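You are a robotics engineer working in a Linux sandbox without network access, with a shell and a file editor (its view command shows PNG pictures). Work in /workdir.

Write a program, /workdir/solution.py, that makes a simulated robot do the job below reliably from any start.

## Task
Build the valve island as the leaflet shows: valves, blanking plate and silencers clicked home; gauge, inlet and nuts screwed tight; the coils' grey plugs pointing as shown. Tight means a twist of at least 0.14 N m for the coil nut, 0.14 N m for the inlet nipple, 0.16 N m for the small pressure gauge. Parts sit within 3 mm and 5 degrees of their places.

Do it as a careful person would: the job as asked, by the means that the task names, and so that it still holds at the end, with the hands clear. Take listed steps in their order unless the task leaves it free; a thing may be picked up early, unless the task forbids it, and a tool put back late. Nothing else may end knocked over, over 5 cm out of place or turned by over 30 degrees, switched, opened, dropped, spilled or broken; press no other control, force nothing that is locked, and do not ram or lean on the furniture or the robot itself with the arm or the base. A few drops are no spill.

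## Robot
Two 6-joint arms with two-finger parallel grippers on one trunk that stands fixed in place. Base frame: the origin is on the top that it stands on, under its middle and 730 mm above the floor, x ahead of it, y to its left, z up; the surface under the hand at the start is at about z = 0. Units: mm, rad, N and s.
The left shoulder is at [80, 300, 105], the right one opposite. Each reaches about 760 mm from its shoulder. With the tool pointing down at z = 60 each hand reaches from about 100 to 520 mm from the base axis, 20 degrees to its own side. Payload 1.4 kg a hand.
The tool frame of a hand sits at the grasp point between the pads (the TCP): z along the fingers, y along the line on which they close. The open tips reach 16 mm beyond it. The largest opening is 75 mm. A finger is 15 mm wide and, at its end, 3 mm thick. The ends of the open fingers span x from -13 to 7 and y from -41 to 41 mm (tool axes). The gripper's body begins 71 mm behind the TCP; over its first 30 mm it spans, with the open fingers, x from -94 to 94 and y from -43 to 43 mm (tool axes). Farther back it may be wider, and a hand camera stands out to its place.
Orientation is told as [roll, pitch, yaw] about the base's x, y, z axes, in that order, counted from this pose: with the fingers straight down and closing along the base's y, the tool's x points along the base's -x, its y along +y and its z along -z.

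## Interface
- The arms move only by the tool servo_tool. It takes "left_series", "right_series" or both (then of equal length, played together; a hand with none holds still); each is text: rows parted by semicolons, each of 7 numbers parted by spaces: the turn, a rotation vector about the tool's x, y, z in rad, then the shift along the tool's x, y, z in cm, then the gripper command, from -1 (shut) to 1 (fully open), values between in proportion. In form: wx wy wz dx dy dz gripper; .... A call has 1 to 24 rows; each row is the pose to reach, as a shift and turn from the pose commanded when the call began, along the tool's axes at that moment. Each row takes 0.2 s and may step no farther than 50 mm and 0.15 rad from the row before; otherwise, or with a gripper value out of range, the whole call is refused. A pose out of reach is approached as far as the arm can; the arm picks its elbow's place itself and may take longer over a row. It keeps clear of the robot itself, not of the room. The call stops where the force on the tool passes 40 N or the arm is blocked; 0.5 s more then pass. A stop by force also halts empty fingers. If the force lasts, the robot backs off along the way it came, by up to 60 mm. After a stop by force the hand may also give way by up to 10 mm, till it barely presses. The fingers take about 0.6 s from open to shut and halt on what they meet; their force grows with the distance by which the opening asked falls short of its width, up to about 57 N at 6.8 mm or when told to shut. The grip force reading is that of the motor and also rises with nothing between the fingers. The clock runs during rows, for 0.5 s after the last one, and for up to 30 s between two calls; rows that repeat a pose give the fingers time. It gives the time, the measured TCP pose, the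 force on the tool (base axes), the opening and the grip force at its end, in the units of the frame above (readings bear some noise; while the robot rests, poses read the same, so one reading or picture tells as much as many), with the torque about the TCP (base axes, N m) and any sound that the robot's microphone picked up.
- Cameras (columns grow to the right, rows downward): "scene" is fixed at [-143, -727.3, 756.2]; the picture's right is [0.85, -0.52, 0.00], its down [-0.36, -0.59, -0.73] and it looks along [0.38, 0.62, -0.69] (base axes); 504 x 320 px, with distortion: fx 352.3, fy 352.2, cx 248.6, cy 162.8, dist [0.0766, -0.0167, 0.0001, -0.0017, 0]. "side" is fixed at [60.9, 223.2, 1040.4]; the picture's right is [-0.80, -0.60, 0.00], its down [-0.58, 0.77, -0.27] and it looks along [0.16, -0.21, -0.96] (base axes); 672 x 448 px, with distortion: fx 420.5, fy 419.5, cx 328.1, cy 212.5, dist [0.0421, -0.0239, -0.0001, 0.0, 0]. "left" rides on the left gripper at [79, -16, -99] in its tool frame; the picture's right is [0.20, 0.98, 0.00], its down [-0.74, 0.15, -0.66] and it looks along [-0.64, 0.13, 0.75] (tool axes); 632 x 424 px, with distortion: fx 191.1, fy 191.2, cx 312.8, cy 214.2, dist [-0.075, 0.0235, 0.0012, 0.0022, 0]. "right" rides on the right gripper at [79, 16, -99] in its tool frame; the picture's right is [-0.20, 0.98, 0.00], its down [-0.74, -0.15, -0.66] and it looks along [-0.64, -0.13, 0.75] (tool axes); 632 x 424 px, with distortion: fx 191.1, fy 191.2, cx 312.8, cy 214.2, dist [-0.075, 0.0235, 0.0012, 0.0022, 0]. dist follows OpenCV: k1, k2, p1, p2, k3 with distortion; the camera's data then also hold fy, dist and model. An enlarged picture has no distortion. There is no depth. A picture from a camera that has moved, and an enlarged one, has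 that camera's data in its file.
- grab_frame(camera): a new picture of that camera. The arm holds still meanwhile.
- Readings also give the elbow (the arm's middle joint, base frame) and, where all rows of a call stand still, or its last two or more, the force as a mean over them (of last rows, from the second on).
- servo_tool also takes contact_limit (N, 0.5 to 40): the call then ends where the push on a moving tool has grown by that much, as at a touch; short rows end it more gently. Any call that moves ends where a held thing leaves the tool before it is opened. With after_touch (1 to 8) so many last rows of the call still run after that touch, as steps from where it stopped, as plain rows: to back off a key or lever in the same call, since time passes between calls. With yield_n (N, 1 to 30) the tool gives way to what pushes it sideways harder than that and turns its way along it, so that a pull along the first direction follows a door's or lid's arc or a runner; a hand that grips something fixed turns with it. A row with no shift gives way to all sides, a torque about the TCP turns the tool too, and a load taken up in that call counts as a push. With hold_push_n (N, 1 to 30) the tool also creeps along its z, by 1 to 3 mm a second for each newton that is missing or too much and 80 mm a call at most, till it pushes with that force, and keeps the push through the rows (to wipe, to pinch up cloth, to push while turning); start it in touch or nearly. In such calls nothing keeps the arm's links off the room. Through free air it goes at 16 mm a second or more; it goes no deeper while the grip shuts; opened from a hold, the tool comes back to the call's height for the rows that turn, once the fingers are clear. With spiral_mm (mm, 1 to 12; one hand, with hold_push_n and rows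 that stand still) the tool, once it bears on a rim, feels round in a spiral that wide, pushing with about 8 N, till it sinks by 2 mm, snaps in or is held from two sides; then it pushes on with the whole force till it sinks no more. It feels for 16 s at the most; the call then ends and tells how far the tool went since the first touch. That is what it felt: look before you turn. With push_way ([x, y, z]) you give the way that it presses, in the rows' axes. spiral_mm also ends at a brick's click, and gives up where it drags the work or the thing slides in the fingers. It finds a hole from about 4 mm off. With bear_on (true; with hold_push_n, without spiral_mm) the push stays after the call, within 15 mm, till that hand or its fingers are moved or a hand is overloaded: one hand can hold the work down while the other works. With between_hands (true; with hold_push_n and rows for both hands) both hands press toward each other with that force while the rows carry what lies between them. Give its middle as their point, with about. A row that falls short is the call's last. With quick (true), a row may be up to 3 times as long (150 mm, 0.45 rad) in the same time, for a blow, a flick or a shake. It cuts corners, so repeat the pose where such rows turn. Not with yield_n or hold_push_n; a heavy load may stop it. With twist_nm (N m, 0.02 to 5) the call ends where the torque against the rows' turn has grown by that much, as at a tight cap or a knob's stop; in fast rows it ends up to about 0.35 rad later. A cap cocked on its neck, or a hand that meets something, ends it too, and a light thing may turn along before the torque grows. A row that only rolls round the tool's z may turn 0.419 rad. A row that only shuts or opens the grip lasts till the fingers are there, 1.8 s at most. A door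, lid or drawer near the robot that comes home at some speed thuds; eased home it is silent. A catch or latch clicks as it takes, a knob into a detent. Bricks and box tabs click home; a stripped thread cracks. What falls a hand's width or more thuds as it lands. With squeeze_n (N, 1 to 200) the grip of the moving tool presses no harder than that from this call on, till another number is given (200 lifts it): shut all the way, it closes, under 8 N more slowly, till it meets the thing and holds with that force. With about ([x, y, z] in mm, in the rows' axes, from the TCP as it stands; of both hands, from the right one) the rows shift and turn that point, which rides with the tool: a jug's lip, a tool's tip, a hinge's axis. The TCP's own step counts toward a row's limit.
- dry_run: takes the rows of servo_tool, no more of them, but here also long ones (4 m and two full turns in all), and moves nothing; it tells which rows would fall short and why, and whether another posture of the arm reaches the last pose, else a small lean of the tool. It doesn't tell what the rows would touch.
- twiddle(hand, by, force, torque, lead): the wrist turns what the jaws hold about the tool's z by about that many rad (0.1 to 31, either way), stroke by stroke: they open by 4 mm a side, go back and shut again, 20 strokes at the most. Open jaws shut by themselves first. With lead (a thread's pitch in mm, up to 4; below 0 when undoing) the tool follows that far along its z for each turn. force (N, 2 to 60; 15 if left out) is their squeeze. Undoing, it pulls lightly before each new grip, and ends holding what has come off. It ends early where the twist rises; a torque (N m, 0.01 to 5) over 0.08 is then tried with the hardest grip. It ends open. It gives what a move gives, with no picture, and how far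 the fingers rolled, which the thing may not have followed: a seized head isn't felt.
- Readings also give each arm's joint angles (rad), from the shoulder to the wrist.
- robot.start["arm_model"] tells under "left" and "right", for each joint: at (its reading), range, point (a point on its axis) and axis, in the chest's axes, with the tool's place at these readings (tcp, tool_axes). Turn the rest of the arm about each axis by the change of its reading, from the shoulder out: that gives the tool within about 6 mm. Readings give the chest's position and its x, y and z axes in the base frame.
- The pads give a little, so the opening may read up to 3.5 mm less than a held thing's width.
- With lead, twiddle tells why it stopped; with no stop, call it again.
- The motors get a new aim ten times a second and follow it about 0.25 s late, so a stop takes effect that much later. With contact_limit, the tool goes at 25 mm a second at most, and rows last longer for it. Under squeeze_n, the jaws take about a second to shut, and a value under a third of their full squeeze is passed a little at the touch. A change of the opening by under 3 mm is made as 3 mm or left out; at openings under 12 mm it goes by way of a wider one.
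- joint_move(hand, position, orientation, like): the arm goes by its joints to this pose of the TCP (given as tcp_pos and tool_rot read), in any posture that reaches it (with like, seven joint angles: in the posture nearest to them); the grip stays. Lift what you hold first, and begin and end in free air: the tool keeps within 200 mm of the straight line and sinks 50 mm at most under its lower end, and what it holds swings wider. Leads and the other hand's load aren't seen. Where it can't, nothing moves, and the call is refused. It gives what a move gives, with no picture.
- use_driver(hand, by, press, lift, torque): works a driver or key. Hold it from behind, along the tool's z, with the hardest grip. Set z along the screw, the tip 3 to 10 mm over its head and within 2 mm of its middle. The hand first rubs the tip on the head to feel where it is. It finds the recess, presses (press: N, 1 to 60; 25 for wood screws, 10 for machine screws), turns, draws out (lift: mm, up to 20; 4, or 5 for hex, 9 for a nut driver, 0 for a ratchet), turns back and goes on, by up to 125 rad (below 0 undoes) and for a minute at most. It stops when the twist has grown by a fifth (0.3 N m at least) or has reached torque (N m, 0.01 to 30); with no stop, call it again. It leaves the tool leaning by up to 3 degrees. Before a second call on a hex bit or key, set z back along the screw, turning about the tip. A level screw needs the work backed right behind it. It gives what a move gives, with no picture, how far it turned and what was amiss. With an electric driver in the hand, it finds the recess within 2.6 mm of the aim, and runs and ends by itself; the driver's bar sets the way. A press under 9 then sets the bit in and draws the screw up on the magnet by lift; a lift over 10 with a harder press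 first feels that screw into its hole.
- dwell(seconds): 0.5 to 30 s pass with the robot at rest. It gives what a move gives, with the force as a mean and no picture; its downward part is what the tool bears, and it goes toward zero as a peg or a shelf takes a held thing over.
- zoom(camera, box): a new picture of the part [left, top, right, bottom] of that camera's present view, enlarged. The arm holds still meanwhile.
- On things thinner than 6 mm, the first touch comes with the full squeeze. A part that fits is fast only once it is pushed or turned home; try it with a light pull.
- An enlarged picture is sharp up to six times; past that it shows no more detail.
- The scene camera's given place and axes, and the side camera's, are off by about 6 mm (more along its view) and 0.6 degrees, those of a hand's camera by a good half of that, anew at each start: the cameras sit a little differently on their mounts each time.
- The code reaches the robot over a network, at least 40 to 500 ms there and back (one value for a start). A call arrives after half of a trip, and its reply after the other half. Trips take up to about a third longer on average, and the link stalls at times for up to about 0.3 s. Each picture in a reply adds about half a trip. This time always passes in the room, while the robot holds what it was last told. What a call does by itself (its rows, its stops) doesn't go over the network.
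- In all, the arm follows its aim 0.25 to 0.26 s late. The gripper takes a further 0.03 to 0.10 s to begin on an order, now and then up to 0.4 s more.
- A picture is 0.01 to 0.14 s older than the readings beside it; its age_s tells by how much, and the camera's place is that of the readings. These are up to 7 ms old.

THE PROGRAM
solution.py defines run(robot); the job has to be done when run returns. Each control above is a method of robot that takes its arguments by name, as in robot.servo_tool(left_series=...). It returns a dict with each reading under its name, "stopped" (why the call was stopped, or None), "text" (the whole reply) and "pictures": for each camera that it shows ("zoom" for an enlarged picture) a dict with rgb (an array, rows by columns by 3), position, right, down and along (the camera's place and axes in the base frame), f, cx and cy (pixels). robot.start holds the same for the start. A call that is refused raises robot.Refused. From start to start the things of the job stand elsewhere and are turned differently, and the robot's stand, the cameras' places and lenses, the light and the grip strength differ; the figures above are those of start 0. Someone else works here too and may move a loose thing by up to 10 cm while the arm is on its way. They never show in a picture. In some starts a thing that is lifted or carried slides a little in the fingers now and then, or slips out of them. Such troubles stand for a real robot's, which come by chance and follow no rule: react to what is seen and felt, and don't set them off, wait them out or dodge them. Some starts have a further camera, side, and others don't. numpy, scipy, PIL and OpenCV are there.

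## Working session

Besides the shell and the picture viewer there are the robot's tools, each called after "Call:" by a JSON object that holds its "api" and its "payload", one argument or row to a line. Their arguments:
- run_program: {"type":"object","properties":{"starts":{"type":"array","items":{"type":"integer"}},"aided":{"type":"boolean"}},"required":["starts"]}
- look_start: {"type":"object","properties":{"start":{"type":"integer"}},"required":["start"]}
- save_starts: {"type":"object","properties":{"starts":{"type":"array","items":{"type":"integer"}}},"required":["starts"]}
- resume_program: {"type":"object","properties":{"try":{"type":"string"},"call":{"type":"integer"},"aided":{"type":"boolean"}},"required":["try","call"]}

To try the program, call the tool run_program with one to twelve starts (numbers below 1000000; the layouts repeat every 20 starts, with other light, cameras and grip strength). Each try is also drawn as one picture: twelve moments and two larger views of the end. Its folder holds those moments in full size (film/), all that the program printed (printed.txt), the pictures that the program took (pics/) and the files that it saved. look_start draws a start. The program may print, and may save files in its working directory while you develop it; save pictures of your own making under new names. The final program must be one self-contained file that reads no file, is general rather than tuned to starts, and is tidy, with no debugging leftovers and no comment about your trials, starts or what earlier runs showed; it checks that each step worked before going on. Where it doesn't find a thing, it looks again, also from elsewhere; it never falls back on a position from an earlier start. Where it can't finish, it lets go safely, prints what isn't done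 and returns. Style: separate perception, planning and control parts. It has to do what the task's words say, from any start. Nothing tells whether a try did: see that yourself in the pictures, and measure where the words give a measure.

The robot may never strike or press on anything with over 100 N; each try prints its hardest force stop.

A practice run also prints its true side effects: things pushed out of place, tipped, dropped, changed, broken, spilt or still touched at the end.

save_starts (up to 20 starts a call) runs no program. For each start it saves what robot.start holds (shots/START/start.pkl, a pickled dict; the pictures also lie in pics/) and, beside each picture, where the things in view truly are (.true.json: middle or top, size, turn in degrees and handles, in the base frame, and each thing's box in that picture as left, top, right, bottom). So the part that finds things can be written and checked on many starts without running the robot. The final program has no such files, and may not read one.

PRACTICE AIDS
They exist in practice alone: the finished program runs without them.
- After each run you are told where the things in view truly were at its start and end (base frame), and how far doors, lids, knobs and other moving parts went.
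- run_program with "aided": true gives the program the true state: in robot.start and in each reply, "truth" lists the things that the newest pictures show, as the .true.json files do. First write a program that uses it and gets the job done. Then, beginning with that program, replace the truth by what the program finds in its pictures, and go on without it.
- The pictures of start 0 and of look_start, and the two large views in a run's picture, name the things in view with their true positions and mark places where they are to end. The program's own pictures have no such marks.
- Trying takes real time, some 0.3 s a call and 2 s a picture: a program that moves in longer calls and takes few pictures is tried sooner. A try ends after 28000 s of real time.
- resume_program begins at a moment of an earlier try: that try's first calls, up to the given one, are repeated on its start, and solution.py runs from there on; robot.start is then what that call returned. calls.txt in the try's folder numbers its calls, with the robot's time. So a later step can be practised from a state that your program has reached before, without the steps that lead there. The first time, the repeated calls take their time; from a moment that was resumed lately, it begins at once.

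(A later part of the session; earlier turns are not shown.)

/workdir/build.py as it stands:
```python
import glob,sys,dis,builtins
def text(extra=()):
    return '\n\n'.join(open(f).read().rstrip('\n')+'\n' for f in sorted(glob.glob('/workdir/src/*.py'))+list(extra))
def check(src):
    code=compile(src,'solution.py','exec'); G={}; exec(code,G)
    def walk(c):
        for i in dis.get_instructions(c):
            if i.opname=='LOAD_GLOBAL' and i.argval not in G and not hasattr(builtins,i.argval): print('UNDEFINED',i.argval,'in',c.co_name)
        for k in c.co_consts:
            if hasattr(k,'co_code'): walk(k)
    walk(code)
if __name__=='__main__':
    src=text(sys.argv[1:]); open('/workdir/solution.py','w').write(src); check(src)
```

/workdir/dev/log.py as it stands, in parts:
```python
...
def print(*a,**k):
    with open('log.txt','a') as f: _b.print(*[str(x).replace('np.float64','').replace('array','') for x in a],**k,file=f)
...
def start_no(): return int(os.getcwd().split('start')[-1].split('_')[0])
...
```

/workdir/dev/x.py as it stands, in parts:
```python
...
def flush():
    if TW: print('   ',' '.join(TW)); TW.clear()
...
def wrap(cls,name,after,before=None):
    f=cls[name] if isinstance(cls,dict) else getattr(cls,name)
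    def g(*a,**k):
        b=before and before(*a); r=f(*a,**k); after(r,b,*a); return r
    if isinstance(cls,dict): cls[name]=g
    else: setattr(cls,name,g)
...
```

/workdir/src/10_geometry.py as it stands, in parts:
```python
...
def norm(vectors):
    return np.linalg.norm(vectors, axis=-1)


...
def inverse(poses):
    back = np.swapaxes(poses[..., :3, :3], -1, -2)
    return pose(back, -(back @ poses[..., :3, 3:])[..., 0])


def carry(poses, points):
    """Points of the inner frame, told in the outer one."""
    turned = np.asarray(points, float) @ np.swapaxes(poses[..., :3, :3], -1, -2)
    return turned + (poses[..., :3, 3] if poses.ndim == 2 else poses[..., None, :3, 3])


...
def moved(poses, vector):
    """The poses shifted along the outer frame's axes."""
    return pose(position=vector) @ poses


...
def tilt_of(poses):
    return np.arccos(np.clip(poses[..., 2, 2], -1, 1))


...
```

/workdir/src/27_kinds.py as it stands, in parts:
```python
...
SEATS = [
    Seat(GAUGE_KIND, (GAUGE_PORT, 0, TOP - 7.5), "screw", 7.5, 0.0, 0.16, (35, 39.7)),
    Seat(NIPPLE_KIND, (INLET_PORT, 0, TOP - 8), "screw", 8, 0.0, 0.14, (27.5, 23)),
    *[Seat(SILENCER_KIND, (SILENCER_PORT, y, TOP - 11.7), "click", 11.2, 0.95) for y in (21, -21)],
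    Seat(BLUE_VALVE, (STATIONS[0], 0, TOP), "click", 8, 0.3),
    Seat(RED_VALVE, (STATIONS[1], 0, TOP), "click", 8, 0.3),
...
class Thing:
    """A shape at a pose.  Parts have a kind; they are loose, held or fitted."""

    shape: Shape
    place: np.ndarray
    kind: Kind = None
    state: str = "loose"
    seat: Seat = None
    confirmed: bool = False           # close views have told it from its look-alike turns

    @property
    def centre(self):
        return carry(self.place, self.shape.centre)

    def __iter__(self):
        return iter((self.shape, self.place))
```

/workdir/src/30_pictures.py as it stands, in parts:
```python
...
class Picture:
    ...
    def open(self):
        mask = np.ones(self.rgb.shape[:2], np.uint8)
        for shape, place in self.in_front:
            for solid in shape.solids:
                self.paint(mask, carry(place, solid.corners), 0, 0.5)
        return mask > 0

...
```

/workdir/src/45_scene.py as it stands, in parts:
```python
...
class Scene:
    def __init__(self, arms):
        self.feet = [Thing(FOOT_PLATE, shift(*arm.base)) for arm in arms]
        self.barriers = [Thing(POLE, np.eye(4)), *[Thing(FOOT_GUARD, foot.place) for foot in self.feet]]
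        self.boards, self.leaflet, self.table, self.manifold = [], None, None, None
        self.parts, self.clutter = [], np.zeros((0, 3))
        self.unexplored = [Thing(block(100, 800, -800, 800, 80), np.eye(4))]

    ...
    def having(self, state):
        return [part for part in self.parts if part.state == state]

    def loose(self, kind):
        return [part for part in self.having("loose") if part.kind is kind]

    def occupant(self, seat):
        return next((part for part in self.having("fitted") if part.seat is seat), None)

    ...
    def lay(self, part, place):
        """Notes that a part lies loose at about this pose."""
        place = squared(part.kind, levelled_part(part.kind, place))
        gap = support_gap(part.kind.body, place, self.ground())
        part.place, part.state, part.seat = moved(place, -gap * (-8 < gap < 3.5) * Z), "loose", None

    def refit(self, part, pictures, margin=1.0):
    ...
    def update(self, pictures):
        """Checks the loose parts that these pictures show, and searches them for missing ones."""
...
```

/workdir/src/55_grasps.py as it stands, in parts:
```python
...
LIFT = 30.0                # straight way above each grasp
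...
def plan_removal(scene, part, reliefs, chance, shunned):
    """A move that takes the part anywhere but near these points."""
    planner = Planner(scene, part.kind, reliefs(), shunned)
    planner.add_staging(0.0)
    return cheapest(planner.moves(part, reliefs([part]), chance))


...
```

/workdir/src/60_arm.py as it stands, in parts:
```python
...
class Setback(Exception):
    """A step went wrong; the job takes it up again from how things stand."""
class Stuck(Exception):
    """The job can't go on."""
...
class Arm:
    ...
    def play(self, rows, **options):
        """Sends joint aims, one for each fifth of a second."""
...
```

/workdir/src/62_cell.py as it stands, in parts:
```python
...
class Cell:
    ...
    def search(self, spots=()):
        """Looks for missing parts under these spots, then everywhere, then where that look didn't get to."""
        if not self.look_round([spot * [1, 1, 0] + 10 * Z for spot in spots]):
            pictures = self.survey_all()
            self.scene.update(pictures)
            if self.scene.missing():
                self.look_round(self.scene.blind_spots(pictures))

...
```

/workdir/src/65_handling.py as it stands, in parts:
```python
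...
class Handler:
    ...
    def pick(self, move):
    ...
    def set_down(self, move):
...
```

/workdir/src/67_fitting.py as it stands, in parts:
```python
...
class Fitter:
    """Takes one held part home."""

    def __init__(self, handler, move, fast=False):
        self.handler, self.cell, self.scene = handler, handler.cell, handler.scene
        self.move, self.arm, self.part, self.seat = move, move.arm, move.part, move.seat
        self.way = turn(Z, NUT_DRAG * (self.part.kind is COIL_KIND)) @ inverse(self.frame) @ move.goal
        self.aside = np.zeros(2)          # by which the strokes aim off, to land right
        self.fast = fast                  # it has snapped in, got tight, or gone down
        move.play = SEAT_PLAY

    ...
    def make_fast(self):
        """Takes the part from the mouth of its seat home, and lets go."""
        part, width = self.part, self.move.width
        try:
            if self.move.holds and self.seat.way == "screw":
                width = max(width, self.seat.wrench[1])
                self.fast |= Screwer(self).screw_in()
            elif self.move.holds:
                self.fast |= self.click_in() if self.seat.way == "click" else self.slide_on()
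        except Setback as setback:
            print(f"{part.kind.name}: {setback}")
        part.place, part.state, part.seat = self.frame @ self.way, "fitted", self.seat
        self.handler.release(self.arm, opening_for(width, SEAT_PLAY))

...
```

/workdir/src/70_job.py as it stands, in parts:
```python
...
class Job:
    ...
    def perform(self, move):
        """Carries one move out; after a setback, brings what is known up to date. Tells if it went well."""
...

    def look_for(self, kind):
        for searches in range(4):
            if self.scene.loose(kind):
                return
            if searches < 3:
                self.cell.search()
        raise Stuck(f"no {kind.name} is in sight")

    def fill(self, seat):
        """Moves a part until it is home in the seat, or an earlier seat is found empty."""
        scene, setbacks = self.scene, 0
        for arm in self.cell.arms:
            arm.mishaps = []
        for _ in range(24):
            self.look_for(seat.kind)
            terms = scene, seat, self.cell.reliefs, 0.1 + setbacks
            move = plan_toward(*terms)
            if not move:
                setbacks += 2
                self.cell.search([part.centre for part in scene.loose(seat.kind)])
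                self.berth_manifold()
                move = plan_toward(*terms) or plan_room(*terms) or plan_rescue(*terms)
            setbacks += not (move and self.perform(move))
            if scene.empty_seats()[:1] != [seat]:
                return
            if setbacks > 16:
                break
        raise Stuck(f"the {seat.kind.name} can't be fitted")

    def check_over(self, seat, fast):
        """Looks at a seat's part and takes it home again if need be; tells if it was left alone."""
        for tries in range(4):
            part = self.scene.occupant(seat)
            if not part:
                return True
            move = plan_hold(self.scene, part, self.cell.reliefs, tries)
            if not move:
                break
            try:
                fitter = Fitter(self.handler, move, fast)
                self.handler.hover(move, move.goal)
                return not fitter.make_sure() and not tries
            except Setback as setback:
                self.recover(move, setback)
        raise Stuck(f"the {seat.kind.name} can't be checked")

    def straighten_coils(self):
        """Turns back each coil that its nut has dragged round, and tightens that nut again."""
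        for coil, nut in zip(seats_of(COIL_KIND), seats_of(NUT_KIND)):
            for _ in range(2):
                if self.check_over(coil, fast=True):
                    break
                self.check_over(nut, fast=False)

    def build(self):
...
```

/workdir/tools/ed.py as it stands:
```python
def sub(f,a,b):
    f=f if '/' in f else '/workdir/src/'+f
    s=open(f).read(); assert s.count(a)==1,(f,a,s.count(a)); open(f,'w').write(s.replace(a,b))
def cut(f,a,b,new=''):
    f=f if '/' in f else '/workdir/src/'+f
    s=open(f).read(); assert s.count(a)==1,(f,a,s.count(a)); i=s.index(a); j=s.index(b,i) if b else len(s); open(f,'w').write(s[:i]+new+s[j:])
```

```bash
cd /workdir && cat > /tmp/e2.py <<'EOF'
from ed import *
import re
cut('70_job.py','    def look_for(self, kind):','    def fill(','''    def look_for(self, kind):
        for _ in range(3):
            if not self.scene.loose(kind):
                self.cell.search()
        if not self.scene.loose(kind):
            raise Stuck(f"no {kind.name} is in sight")

''')
sub('70_job.py','''            setbacks += not (move and self.perform(move))
''','''            if not (move and self.perform(move)):
                setbacks += 1
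                self.check_over(seat)
''')
sub('70_job.py','def check_over(self, seat, fast):','def check_over(self, seat):')
sub('70_job.py','''                fitter = Fitter(self.handler, move, fast)
''','''                fitter = Fitter(self.handler, move)
''')
sub('70_job.py','''                if self.check_over(coil, fast=True):
                    break
                self.check_over(nut, fast=False)
''','''                if self.check_over(coil) or not self.scene.occupant(nut):
                    break
                self.scene.occupant(nut).fast = False
                self.check_over(nut)
''')
f='/workdir/src/67_fitting.py'
sub(f,'def __init__(self, handler, move, fast=False):','def __init__(self, handler, move):')
sub(f,'''        self.fast = fast                  # it has snapped in, got tight, or gone down
''','')
s=open(f).read().replace('self.fast |=','part.fast |=').replace('self.fast','self.part.fast'); open(f,'w').write(s)
sub('27_kinds.py','''    confirmed: bool = False ''','''    fast: bool = False                # it has snapped in, got tight, or gone down
    confirmed: bool = False ''')
sub('45_scene.py','''        part.place, part.state, part.seat = moved(place, -gap * (-8 < gap < 3.5) * Z), "loose", None
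''','''        part.place = moved(place, -gap * (-8 < gap < 3.5) * Z)
        part.state, part.seat, part.fast = "loose", None, False
''')
EOF
PYTHONPATH=tools python /tmp/e2.py && grep -n "fast" src/*.py && sed -n 78,135p src/70_job.py
```

```text
src/27_kinds.py:109:    fast: bool = False                # it has snapped in, got tight, or gone down
src/45_scene.py:145:        part.state, part.seat, part.fast = "loose", None, False
src/67_fitting.py:113:    def make_fast(self):
src/67_fitting.py:119:                part.fast |= Screwer(self).screw_in()
src/67_fitting.py:121:                part.fast |= self.click_in() if self.seat.way == "click" else self.slide_on()
src/67_fitting.py:147:        return self.part.fast and place[2, 3] < (5 if self.seat.way == "click" else 2.5)
src/67_fitting.py:158:        self.make_fast()
src/67_fitting.py:171:            if not self.part.fast and place[2, 3] > self.seat.travel - MOUTH:
src/67_fitting.py:173:            self.make_fast()
src/67_fitting.py:174:        if self.seat.way == "click" and not self.part.fast:
src/67_fitting.py:176:        if not (self.part.fast and self.inspect()[2, 3] < 4):
src/70_job.py:109:                self.scene.occupant(nut).fast = False
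                setbacks += 1
                self.check_over(seat)
            if scene.empty_seats()[:1] != [seat]:
                return
            if setbacks > 16:
                break
        raise Stuck(f"the {seat.kind.name} can't be fitted")

    def check_over(self, seat):
        """Looks at a seat's part and takes it home again if need be; tells if it was left alone."""
        for tries in range(4):
            part = self.scene.occupant(seat)
            if not part:
                return True
            move = plan_hold(self.scene, part, self.cell.reliefs, tries)
            if not move:
                break
            try:
                fitter = Fitter(self.handler, move)
                self.handler.hover(move, move.goal)
                return not fitter.make_sure() and not tries
            except Setback as setback:
                self.recover(move, setback)
        raise Stuck(f"the {seat.kind.name} can't be checked")

    def straighten_coils(self):
        """Turns back each coil that its nut has dragged round, and tightens that nut again."""
        for coil, nut in zip(seats_of(COIL_KIND), seats_of(NUT_KIND)):
            for _ in range(2):
                if self.check_over(coil) or not self.scene.occupant(nut):
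                    break
                self.scene.occupant(nut).fast = False
                self.check_over(nut)

    def build(self):
        self.cell.explore()
        for _ in range(2):
            if self.scene.missing():
                self.cell.search()
        self.berth_manifold()
        for _ in range(2 * len(SEATS)):
            self.fill(self.scene.empty_seats()[0])
            if not self.scene.empty_seats():
                self.straighten_coils()
                self.cell.check_island(max(self.cell.arms, key=lambda arm: norm(arm.aim - arm.parking)))
            if not self.scene.empty_seats():
                return
        raise Stuck("parts don't stay in their seats")

    def stand_clear(self):
        for arm in self.cell.arms:
            if arm.opening == 0:
                with suppress(Setback):
                    self.handler.let_go(arm)
        for _, arm in product(range(3), self.cell.arms):
            with suppress(Setback):
                self.cell.park(arm)
```

```bash
cd /workdir && cat > dev/inject.py <<'EOF'
# fault injection: lets parts fall right over their seats; silently takes a fitted part off
DROP=np.random.default_rng(); DROPPED=Counter()
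PDROP={'coil nut':.6,'coil':.6}
_hover=Handler.hover
def hover(H,m,place,least=LIFT):
    _hover(H,m,place,least)
    if sys._getframe(1).f_code.co_name=='fit' and not DROPPED[id(m.seat)] and sum(DROPPED[k] for k in DROPPED if k=='n')<5:
        DROPPED[id(m.seat)]+=1
        if DROP.random()<PDROP.get(m.part.kind.name,.2):
            DROPPED['n']+=1
            arm=m.arm; arm.opening=min(arm.gap+9,75); arm.play([arm.aim]*3); arm.opening=0; arm.play([arm.aim]*2)
            raise Setback('TEST DROP over the seat')
Handler.hover=hover
_fill=Job.fill
def fill(J,seat):
    _fill(J,seat)
    if seat is SEATS[7] and not DROPPED['pull'] and J.scene.occupant(seat):
        DROPPED['pull']=1
        part=J.scene.occupant(SEATS[[4,5,6,7,2,5][start_no()%6]]); keep=dict(vars(part))
        m=plan_removal(J.scene,part,J.cell.reliefs,.1,[])
        try:
            if m: J.handler.pick(m); J.handler.set_down(m)
            flush(); print('TEST PULLED',part.kind.name,m and m.rest[:3,3])
        except Setback as e: flush(); print('TEST pull failed',e)
        vars(part).update(keep)
Job.fill=fill
def _van(r,b,sc,p): flush(); print('   vanished',[x.kind.name for x in r])
wrap(Scene,'vanished',_van)
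def _srch(r,b,c,*a):
    inv=inverse(c.scene.manifold.place)
    print('   near',[(p.kind.name,carry(inv,p.centre).round(),round(np.degrees(tilt_of(p.place)))) for p in c.scene.having('loose') if norm(p.centre-c.scene.manifold.centre)<170])
wrap(Cell,'search',_srch)
T_END=time.time()+3300
_perform=Job.perform
def perform(J,m):
    if time.time()>T_END: raise Stuck('TEST time is up')
    return _perform(J,m)
Job.perform=perform
_search=Cell.search
def search(c,*a):
    if time.time()>T_END: raise Stuck('TEST time is up')
    return _search(c,*a)
Cell.search=search
EOF
sed -i "s/    if seat is SEATS\[7\]/    if seat is SEATS[7]/" dev/inject.py
python build.py dev/log.py dev/x.py dev/inject.py; cat dev/sum.py; awk 'length>120{print FILENAME": "FNR}' src/*.py
```

```text
"""short digest of the logs of a run: only what is unusual"""
import sys,glob,re
for d in sorted(glob.glob('/workdir/runs/%s_start*'%sys.argv[1])):
    T=re.sub(r'<\d+ head[^>]*> ?','',open(d+'/log.txt').read())
    T=re.sub(r'<<(\d+) stopped in row \d+ \(\w+ hand\): the held thing left[^>]*>>',r'LEFT',T)
    T=re.sub(r'<<(\d+) the \w+ tool went[^>]*>>|<<\d+ >>','',T)
    T=re.sub(r'the \w+ arm was stopped: stopped in row \d+ \(\w+ hand\): the held thing left.*','slip',T)
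    L=T.split('\n'); print('==',d.split('/')[-1], sum(' stage ' in l for l in L),'stagings',sum(l.startswith('slid') for l in L),'slides'); head=''; out=[]; yaws=[]; last=None
    def say(s):
        global last
        if head!=last: out.append('\n '+head[:22].strip()+':'); last=head
        out.append(s)
    for l in L:
        if re.match(r'\[\d+ t',l): head=re.sub(r' t\d+\]',']',l); continue
        n=len(re.findall(r'\(-?\d',l))
        if l.startswith('    '):
            l=re.sub(r'(\d\.\d:-?\d+ ?|LEFT ){3,}',lambda m:'%dx%s '%(len(m[0].split()),m[0].split()[-1]),l).strip()
            if re.search(r'FEEL|ISLAND 0\.[0-4]|stop|thud|crack|HELD 0\.[0-3]|gap.*gap|seated.*seated|DRIFT|REFUSED|<<',l) or n>7 or '-a' in sys.argv: say('{'+l[:int(sys.argv[2]) if sys.argv[2:] and sys.argv[2].isdigit() else 300]+'}')
        elif re.match(r'check coil seated [^a-y]*yaw[-\d.]+$',l): yaws.append(l.split('yaw')[1])
        elif l.startswith(('slid','   found','  GO FAILED slip')) or not l.strip(): pass
        elif l.startswith(('END','The valve')): out.append('\n '*l.startswith('The')+l+(' yaws '+' '.join(yaws))*l.startswith('END'))
        elif l.startswith('  searched'): say('S'+('!'+l.split('missing')[1])*('missing []' not in l))
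        else: say(re.sub(r'^[a-z ]+: (the [a-z ]+ (is|lies) )?','',l.strip())[:200]+';')
    print(' '.join(out).lstrip('\n'))
```

Call:
{"api": "run_program", "payload": {
  "starts": [1101,1122,1129,1130,1132,1133],
  "aided": true
}}

```text
start 1101: the program ran to its end; ended at 3792 s after 1700 calls; force stops 0; side effects: none; picture: runs/050_start1101/film.png
truly, at the start (base frame, mm): valve manifold middle [344.0, -73.0, 20.0], turned 175.0 degrees; solenoid coil middle [397.0, 311.0, 23.0], turned -124.0 degrees; solenoid coil middle [441.0, 134.0, 23.0], turned 107.0 degrees; solenoid coil middle [503.0, 363.0, 12.0], turned 4.0 degrees; blue valve middle [343.0, 119.0, 22.0], turned -113.0 degrees; coil nut middle [292.0, -363.0, 15.0], turned 150.0 degrees; red valve middle [256.0, 329.0, 22.0], turned -177.0 degrees; coil nut middle [248.0, -387.0, 15.0], turned -170.0 degrees; green valve middle [320.0, 215.0, 43.0], turned -90.0 degrees; coil nut middle [492.0, -461.0, 15.0], turned -103.0 degrees; blanking plate middle [388.0, -282.0, 17.0], turned 42.0 degrees; silencer middle [455.0, -437.0, 17.0], turned -121.0 degrees; silencer middle [480.0, -299.0, 17.0], turned -85.0 degrees; inlet nipple middle [408.0, -520.0, 19.0], turned -150.0 degrees; small pressure gauge middle [478.0, -383.0, 27.0], turned 43.0 degrees; valve board middle [365.0, 215.0, 10.0], turned -90.0 degrees
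truly, at the end (base frame, mm): valve manifold middle [218.0, 13.0, 20.0], turned 139.0 degrees; solenoid coil middle [228.0, -25.0, 76.0], turned 139.0 degrees; solenoid coil middle [260.0, -53.0, 76.0], turned 139.0 degrees; solenoid coil middle [163.0, 29.0, 46.0], turned 130.0 degrees; blue valve middle [274.0, -36.0, 66.0], turned 139.0 degrees; coil nut middle [292.0, -363.0, 15.0], turned 150.0 degrees; red valve middle [242.0, -9.0, 66.0], turned 139.0 degrees; coil nut middle [248.0, -387.0, 15.0], turned -170.0 degrees; green valve middle [295.0, 226.0, 43.0], turned 149.0 degrees; coil nut middle [492.0, -461.0, 15.0], turned -103.0 degrees; blanking plate middle [211.0, 19.0, 40.0], turned 140.0 degrees; silencer middle [165.0, 86.0, 45.0], turned 78.0 degrees; silencer middle [137.0, 55.0, 45.0], turned 60.0 degrees; inlet nipple middle [124.0, 94.0, 45.0], turned 49.0 degrees; small pressure gauge middle [310.0, -67.0, 42.0], turned 91.0 degrees; black plug middle [256.0, 379.0, 7.0], turned 90.0 degrees

start 1122: the program ran to its end; ended at 3835 s after 1705 calls; force stops 0; side effects: none; picture: runs/050_start1122/film.png
truly, at the start (base frame, mm): valve manifold middle [242.0, -84.0, 20.0], turned -13.0 degrees; solenoid coil middle [355.0, 152.0, 23.0], turned 124.0 degrees; solenoid coil middle [418.0, 183.0, 23.0], turned -7.0 degrees; solenoid coil middle [453.0, 286.0, 23.0], turned -77.0 degrees; blue valve middle [276.0, 187.0, 43.0], turned -93.0 degrees; coil nut middle [261.0, -279.0, 15.0], turned -179.0 degrees; red valve middle [202.0, 362.0, 22.0], turned 108.0 degrees; coil nut middle [237.0, -242.0, 15.0], turned 162.0 degrees; green valve middle [298.0, 250.0, 22.0], turned -11.0 degrees; coil nut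 middle [318.0, -306.0, 15.0], turned 37.0 degrees; blanking plate middle [249.0, -471.0, 17.0], turned 85.0 degrees; silencer middle [400.0, -384.0, 17.0], turned -90.0 degrees; silencer middle [341.0, -411.0, 17.0], turned -115.0 degrees; inlet nipple middle [381.0, -476.0, 19.0], turned -155.0 degrees; small pressure gauge middle [317.0, -353.0, 27.0], turned 88.0 degrees; valve board middle [325.0, 254.0, 10.0], turned -93.0 degrees
truly, at the end (base frame, mm): valve manifold middle [202.0, -33.0, 20.0], turned -59.0 degrees; solenoid coil middle [183.0, 43.0, 76.0], turned -60.0 degrees; solenoid coil middle [204.0, 6.0, 76.0], turned -57.0 degrees; solenoid coil middle [247.0, -66.0, 76.0], turned -59.0 degrees; blue valve middle [164.0, 31.0, 66.0], turned -59.0 degrees; coil nut middle [240.0, -70.0, 96.0], turned 50.0 degrees; red valve middle [185.0, -5.0, 66.0], turned -59.0 degrees; coil nut middle [197.0, 2.0, 96.0], turned -96.0 degrees; green valve middle [228.0, -77.0, 66.0], turned -60.0 degrees; coil nut middle [176.0, 38.0, 96.0], turned 100.0 degrees; blanking plate middle [207.0, -41.0, 40.0], turned 121.0 degrees; silencer middle [229.0, -120.0, 45.0], turned -32.0 degrees; silencer middle [265.0, -98.0, 45.0], turned -46.0 degrees; inlet nipple middle [266.0, -140.0, 45.0], turned -89.0 degrees; small pressure gauge middle [139.0, 71.0, 42.0], turned -93.0 degrees; fittings board middle [316.0, -351.0, 13.0], turned -93.0 degrees

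start 1129: the program ran to its end; ended at 2463 s after 1215 calls; force stops 0; side effects: none; picture: runs/050_start1129/film.png
truly, at the start (base frame, mm): valve manifold middle [303.0, 49.0, 20.0], turned 1.0 degrees; solenoid coil middle [378.0, 336.0, 23.0], turned 41.0 degrees; solenoid coil middle [501.0, 419.0, 16.0], turned -95.0 degrees; solenoid coil middle [458.0, 233.0, 23.0], turned -121.0 degrees; blue valve middle [276.0, 246.0, 22.0], turned 129.0 degrees; coil nut middle [258.0, -241.0, 15.0], turned -82.0 degrees; red valve middle [282.0, 407.0, 22.0], turned 9.0 degrees; coil nut middle [327.0, -173.0, 11.0], turned -27.0 degrees; green valve middle [311.0, 312.0, 43.0], turned -88.0 degrees; coil nut middle [490.0, -407.0, 15.0], turned 67.0 degrees; blanking plate middle [329.0, -356.0, 17.0], turned -91.0 degrees; silencer middle [509.0, -293.0, 8.0], turned 14.0 degrees; silencer middle [417.0, -195.0, 17.0], turned -116.0 degrees; inlet nipple middle [377.0, -211.0, 19.0], turned 83.0 degrees; small pressure gauge middle [387.0, -342.0, 24.0], turned 18.0 degrees; valve board middle [356.0, 314.0, 10.0], turned -88.0 degrees
truly, at the end (base frame, mm): valve manifold middle [218.0, -26.0, 20.0], turned -50.0 degrees; solenoid coil middle [187.0, 46.0, 76.0], turned -50.0 degrees; solenoid coil middle [268.0, -52.0, 76.0], turned -50.0 degrees; solenoid coil middle [214.0, 13.0, 76.0], turned -50.0 degrees; blue valve middle [170.0, 32.0, 66.0], turned -51.0 degrees; coil nut middle [181.0, 40.0, 96.0], turned 28.0 degrees; red valve middle [197.0, -1.0, 66.0], turned -51.0 degrees; coil nut middle [262.0, -57.0, 96.0], turned 143.0 degrees; green valve middle [251.0, -65.0, 66.0], turned -51.0 degrees; coil nut middle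 [208.0, 8.0, 96.0], turned 91.0 degrees; blanking plate middle [224.0, -33.0, 40.0], turned -51.0 degrees; silencer middle [258.0, -107.0, 45.0], turned -176.0 degrees; silencer middle [291.0, -81.0, 45.0], turned 45.0 degrees; inlet nipple middle [297.0, -122.0, 45.0], turned 100.0 degrees; small pressure gauge middle [140.0, 68.0, 42.0], turned 172.0 degrees; valve board middle [356.0, 314.0, 10.0], turned -88.0 degrees

start 1130: the program ran to its end; ended at 2693 s after 1346 calls; force stops 0; side effects: none; picture: runs/050_start1130/film.png
truly, at the start (base frame, mm): valve manifold middle [232.0, 6.0, 20.0], turned 139.0 degrees; solenoid coil middle [404.0, 426.0, 23.0], turned -50.0 degrees; solenoid coil middle [361.0, 363.0, 23.0], turned -162.0 degrees; solenoid coil middle [443.0, 278.0, 23.0], turned 3.0 degrees; blue valve middle [247.0, 237.0, 22.0], turned 166.0 degrees; coil nut middle [252.0, -191.0, 10.0], turned -171.0 degrees; red valve middle [205.0, 434.0, 22.0], turned 90.0 degrees; coil nut middle [211.0, -161.0, 6.0], turned -68.0 degrees; green valve middle [273.0, 310.0, 43.0], turned -90.0 degrees; coil nut middle [339.0, -393.0, 15.0], turned -5.0 degrees; blanking plate middle [443.0, -260.0, 17.0], turned -124.0 degrees; silencer middle [450.0, -414.0, 17.0], turned 82.0 degrees; silencer middle [422.0, -208.0, 17.0], turned 172.0 degrees; inlet nipple middle [338.0, -235.0, 19.0], turned -5.0 degrees; small pressure gauge middle [286.0, -390.0, 27.0], turned 174.0 degrees; valve board middle [318.0, 310.0, 10.0], turned -90.0 degrees
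truly, at the end (base frame, mm): valve manifold middle [233.0, 17.0, 20.0], turned 145.0 degrees; solenoid coil middle [246.0, -20.0, 76.0], turned 141.0 degrees; solenoid coil middle [281.0, -45.0, 76.0], turned 144.0 degrees; solenoid coil middle [178.0, 29.0, 76.0], turned 145.0 degrees; blue valve middle [294.0, -27.0, 66.0], turned 145.0 degrees; coil nut middle [183.0, 35.0, 96.0], turned -63.0 degrees; red valve middle [260.0, -2.0, 66.0], turned 144.0 degrees; coil nut middle [286.0, -38.0, 96.0], turned -81.0 degrees; green valve middle [191.0, 47.0, 66.0], turned 144.0 degrees; coil nut middle [251.0, -14.0, 96.0], turned 89.0 degrees; blanking plate middle [225.0, 22.0, 40.0], turned -34.0 degrees; silencer middle [173.0, 85.0, 45.0], turned 45.0 degrees; silencer middle [149.0, 51.0, 45.0], turned 47.0 degrees; inlet nipple middle [132.0, 89.0, 45.0], turned 55.0 degrees; small pressure gauge middle [332.0, -54.0, 42.0], turned -15.0 degrees; fittings board middle [323.0, -324.0, 13.0], turned -84.0 degrees

start 1132: the program ran to its end; ended at 4339 s after 2288 calls; force stops 0; side effects: none; picture: runs/050_start1132/film.png
truly, at the start (base frame, mm): valve manifold middle [317.0, -1.0, 20.0], turned 139.0 degrees; solenoid coil middle [506.0, 458.0, 12.0], turned -40.0 degrees; solenoid coil middle [413.0, 352.0, 23.0], turned -119.0 degrees; solenoid coil middle [425.0, 216.0, 23.0], turned -135.0 degrees; blue valve middle [342.0, 226.0, 22.0], turned 27.0 degrees; coil nut middle [316.0, -192.0, 15.0], turned -30.0 degrees; red valve middle [267.0, 410.0, 22.0], turned -14.0 degrees; coil nut middle [263.0, -231.0, 15.0], turned -52.0 degrees; green valve middle [334.0, 298.0, 22.0], turned -4.0 degrees; coil nut middle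 [414.0, -441.0, 11.0], turned -100.0 degrees; blanking plate middle [465.0, -204.0, 17.0], turned 21.0 degrees; silencer middle [411.0, -201.0, 17.0], turned -179.0 degrees; silencer middle [384.0, -277.0, 17.0], turned 63.0 degrees; inlet nipple middle [392.0, -340.0, 19.0], turned 165.0 degrees; small pressure gauge middle [463.0, -298.0, 27.0], turned -5.0 degrees; valve board middle [365.0, 315.0, 10.0], turned -90.0 degrees
truly, at the end (base frame, mm): valve manifold middle [234.0, 14.0, 20.0], turned 150.0 degrees; solenoid coil middle [506.0, 458.0, 12.0], turned -40.0 degrees; solenoid coil middle [169.0, -91.0, 14.0], turned -30.0 degrees; solenoid coil middle [290.0, -43.0, 77.0], turned 141.0 degrees; blue valve middle [301.0, -24.0, 66.0], turned 150.0 degrees; coil nut middle [316.0, -192.0, 15.0], turned -30.0 degrees; red valve middle [260.0, -1.0, 67.0], turned 150.0 degrees; coil nut middle [263.0, -231.0, 15.0], turned -52.0 degrees; green valve middle [190.0, 39.0, 66.0], turned 150.0 degrees; coil nut middle [414.0, -441.0, 11.0], turned -100.0 degrees; blanking plate middle [226.0, 18.0, 40.0], turned 151.0 degrees; silencer middle [147.0, 39.0, 45.0], turned 70.0 degrees; silencer middle [168.0, 76.0, 45.0], turned 76.0 degrees; inlet nipple middle [126.0, 76.0, 45.0], turned -120.0 degrees; small pressure gauge middle [340.0, -47.0, 42.0], turned -107.0 degrees; fittings board middle [364.0, -308.0, 13.0], turned -92.0 degrees

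start 1133: the program ran to its end; ended at 2581 s after 1176 calls; force stops 0; side effects: none; picture: runs/050_start1133/film.png
truly, at the start (base frame, mm): valve manifold middle [224.0, -122.0, 20.0], turned 175.0 degrees; solenoid coil middle [381.0, 246.0, 23.0], turned -116.0 degrees; solenoid coil middle [357.0, 139.0, 23.0], turned -179.0 degrees; solenoid coil middle [316.0, 252.0, 23.0], turned 97.0 degrees; blue valve middle [249.0, 64.0, 22.0], turned -4.0 degrees; coil nut middle [161.0, -397.0, 15.0], turned -24.0 degrees; red valve middle [171.0, 209.0, 22.0], turned -147.0 degrees; coil nut middle [221.0, -368.0, 15.0], turned -152.0 degrees; green valve middle [235.0, 162.0, 43.0], turned -93.0 degrees; coil nut middle [384.0, -357.0, 15.0], turned 82.0 degrees; blanking plate middle [240.0, -581.0, 17.0], turned -158.0 degrees; silencer middle [302.0, -576.0, 17.0], turned -175.0 degrees; silencer middle [320.0, -315.0, 10.0], turned 176.0 degrees; inlet nipple middle [293.0, -488.0, 19.0], turned 169.0 degrees; small pressure gauge middle [374.0, -444.0, 27.0], turned -56.0 degrees; fittings board middle [264.0, -460.0, 13.0], turned -87.0 degrees
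truly, at the end (base frame, mm): valve manifold middle [244.0, -58.0, 20.0], turned -175.0 degrees; solenoid coil middle [322.0, -73.0, 76.0], turned -172.0 degrees; solenoid coil middle [278.0, -77.0, 46.0], turned 172.0 degrees; solenoid coil middle [316.0, 252.0, 23.0], turned 97.0 degrees; blue valve middle [319.0, -51.0, 66.0], turned -174.0 degrees; coil nut middle [161.0, -397.0, 15.0], turned -24.0 degrees; red valve middle [234.0, -55.0, 67.0], turned -174.0 degrees; coil nut middle [221.0, -368.0, 15.0], turned -152.0 degrees; green valve middle [193.0, -63.0, 66.0], turned -175.0 degrees; coil nut middle [384.0, -358.0, 15.0], turned 82.0 degrees; blanking plate middle [235.0, -59.0, 40.0], turned -174.0 degrees; silencer middle [155.0, -46.0, 45.0], turned 8.0 degrees; silencer middle [159.0, -87.0, 45.0], turned 157.0 degrees; inlet nipple middle [121.0, -70.0, 45.0], turned -25.0 degrees; small pressure gauge middle [366.0, -47.0, 42.0], turned 47.0 degrees; black hose middle [261.0, 347.0, 4.0]
```

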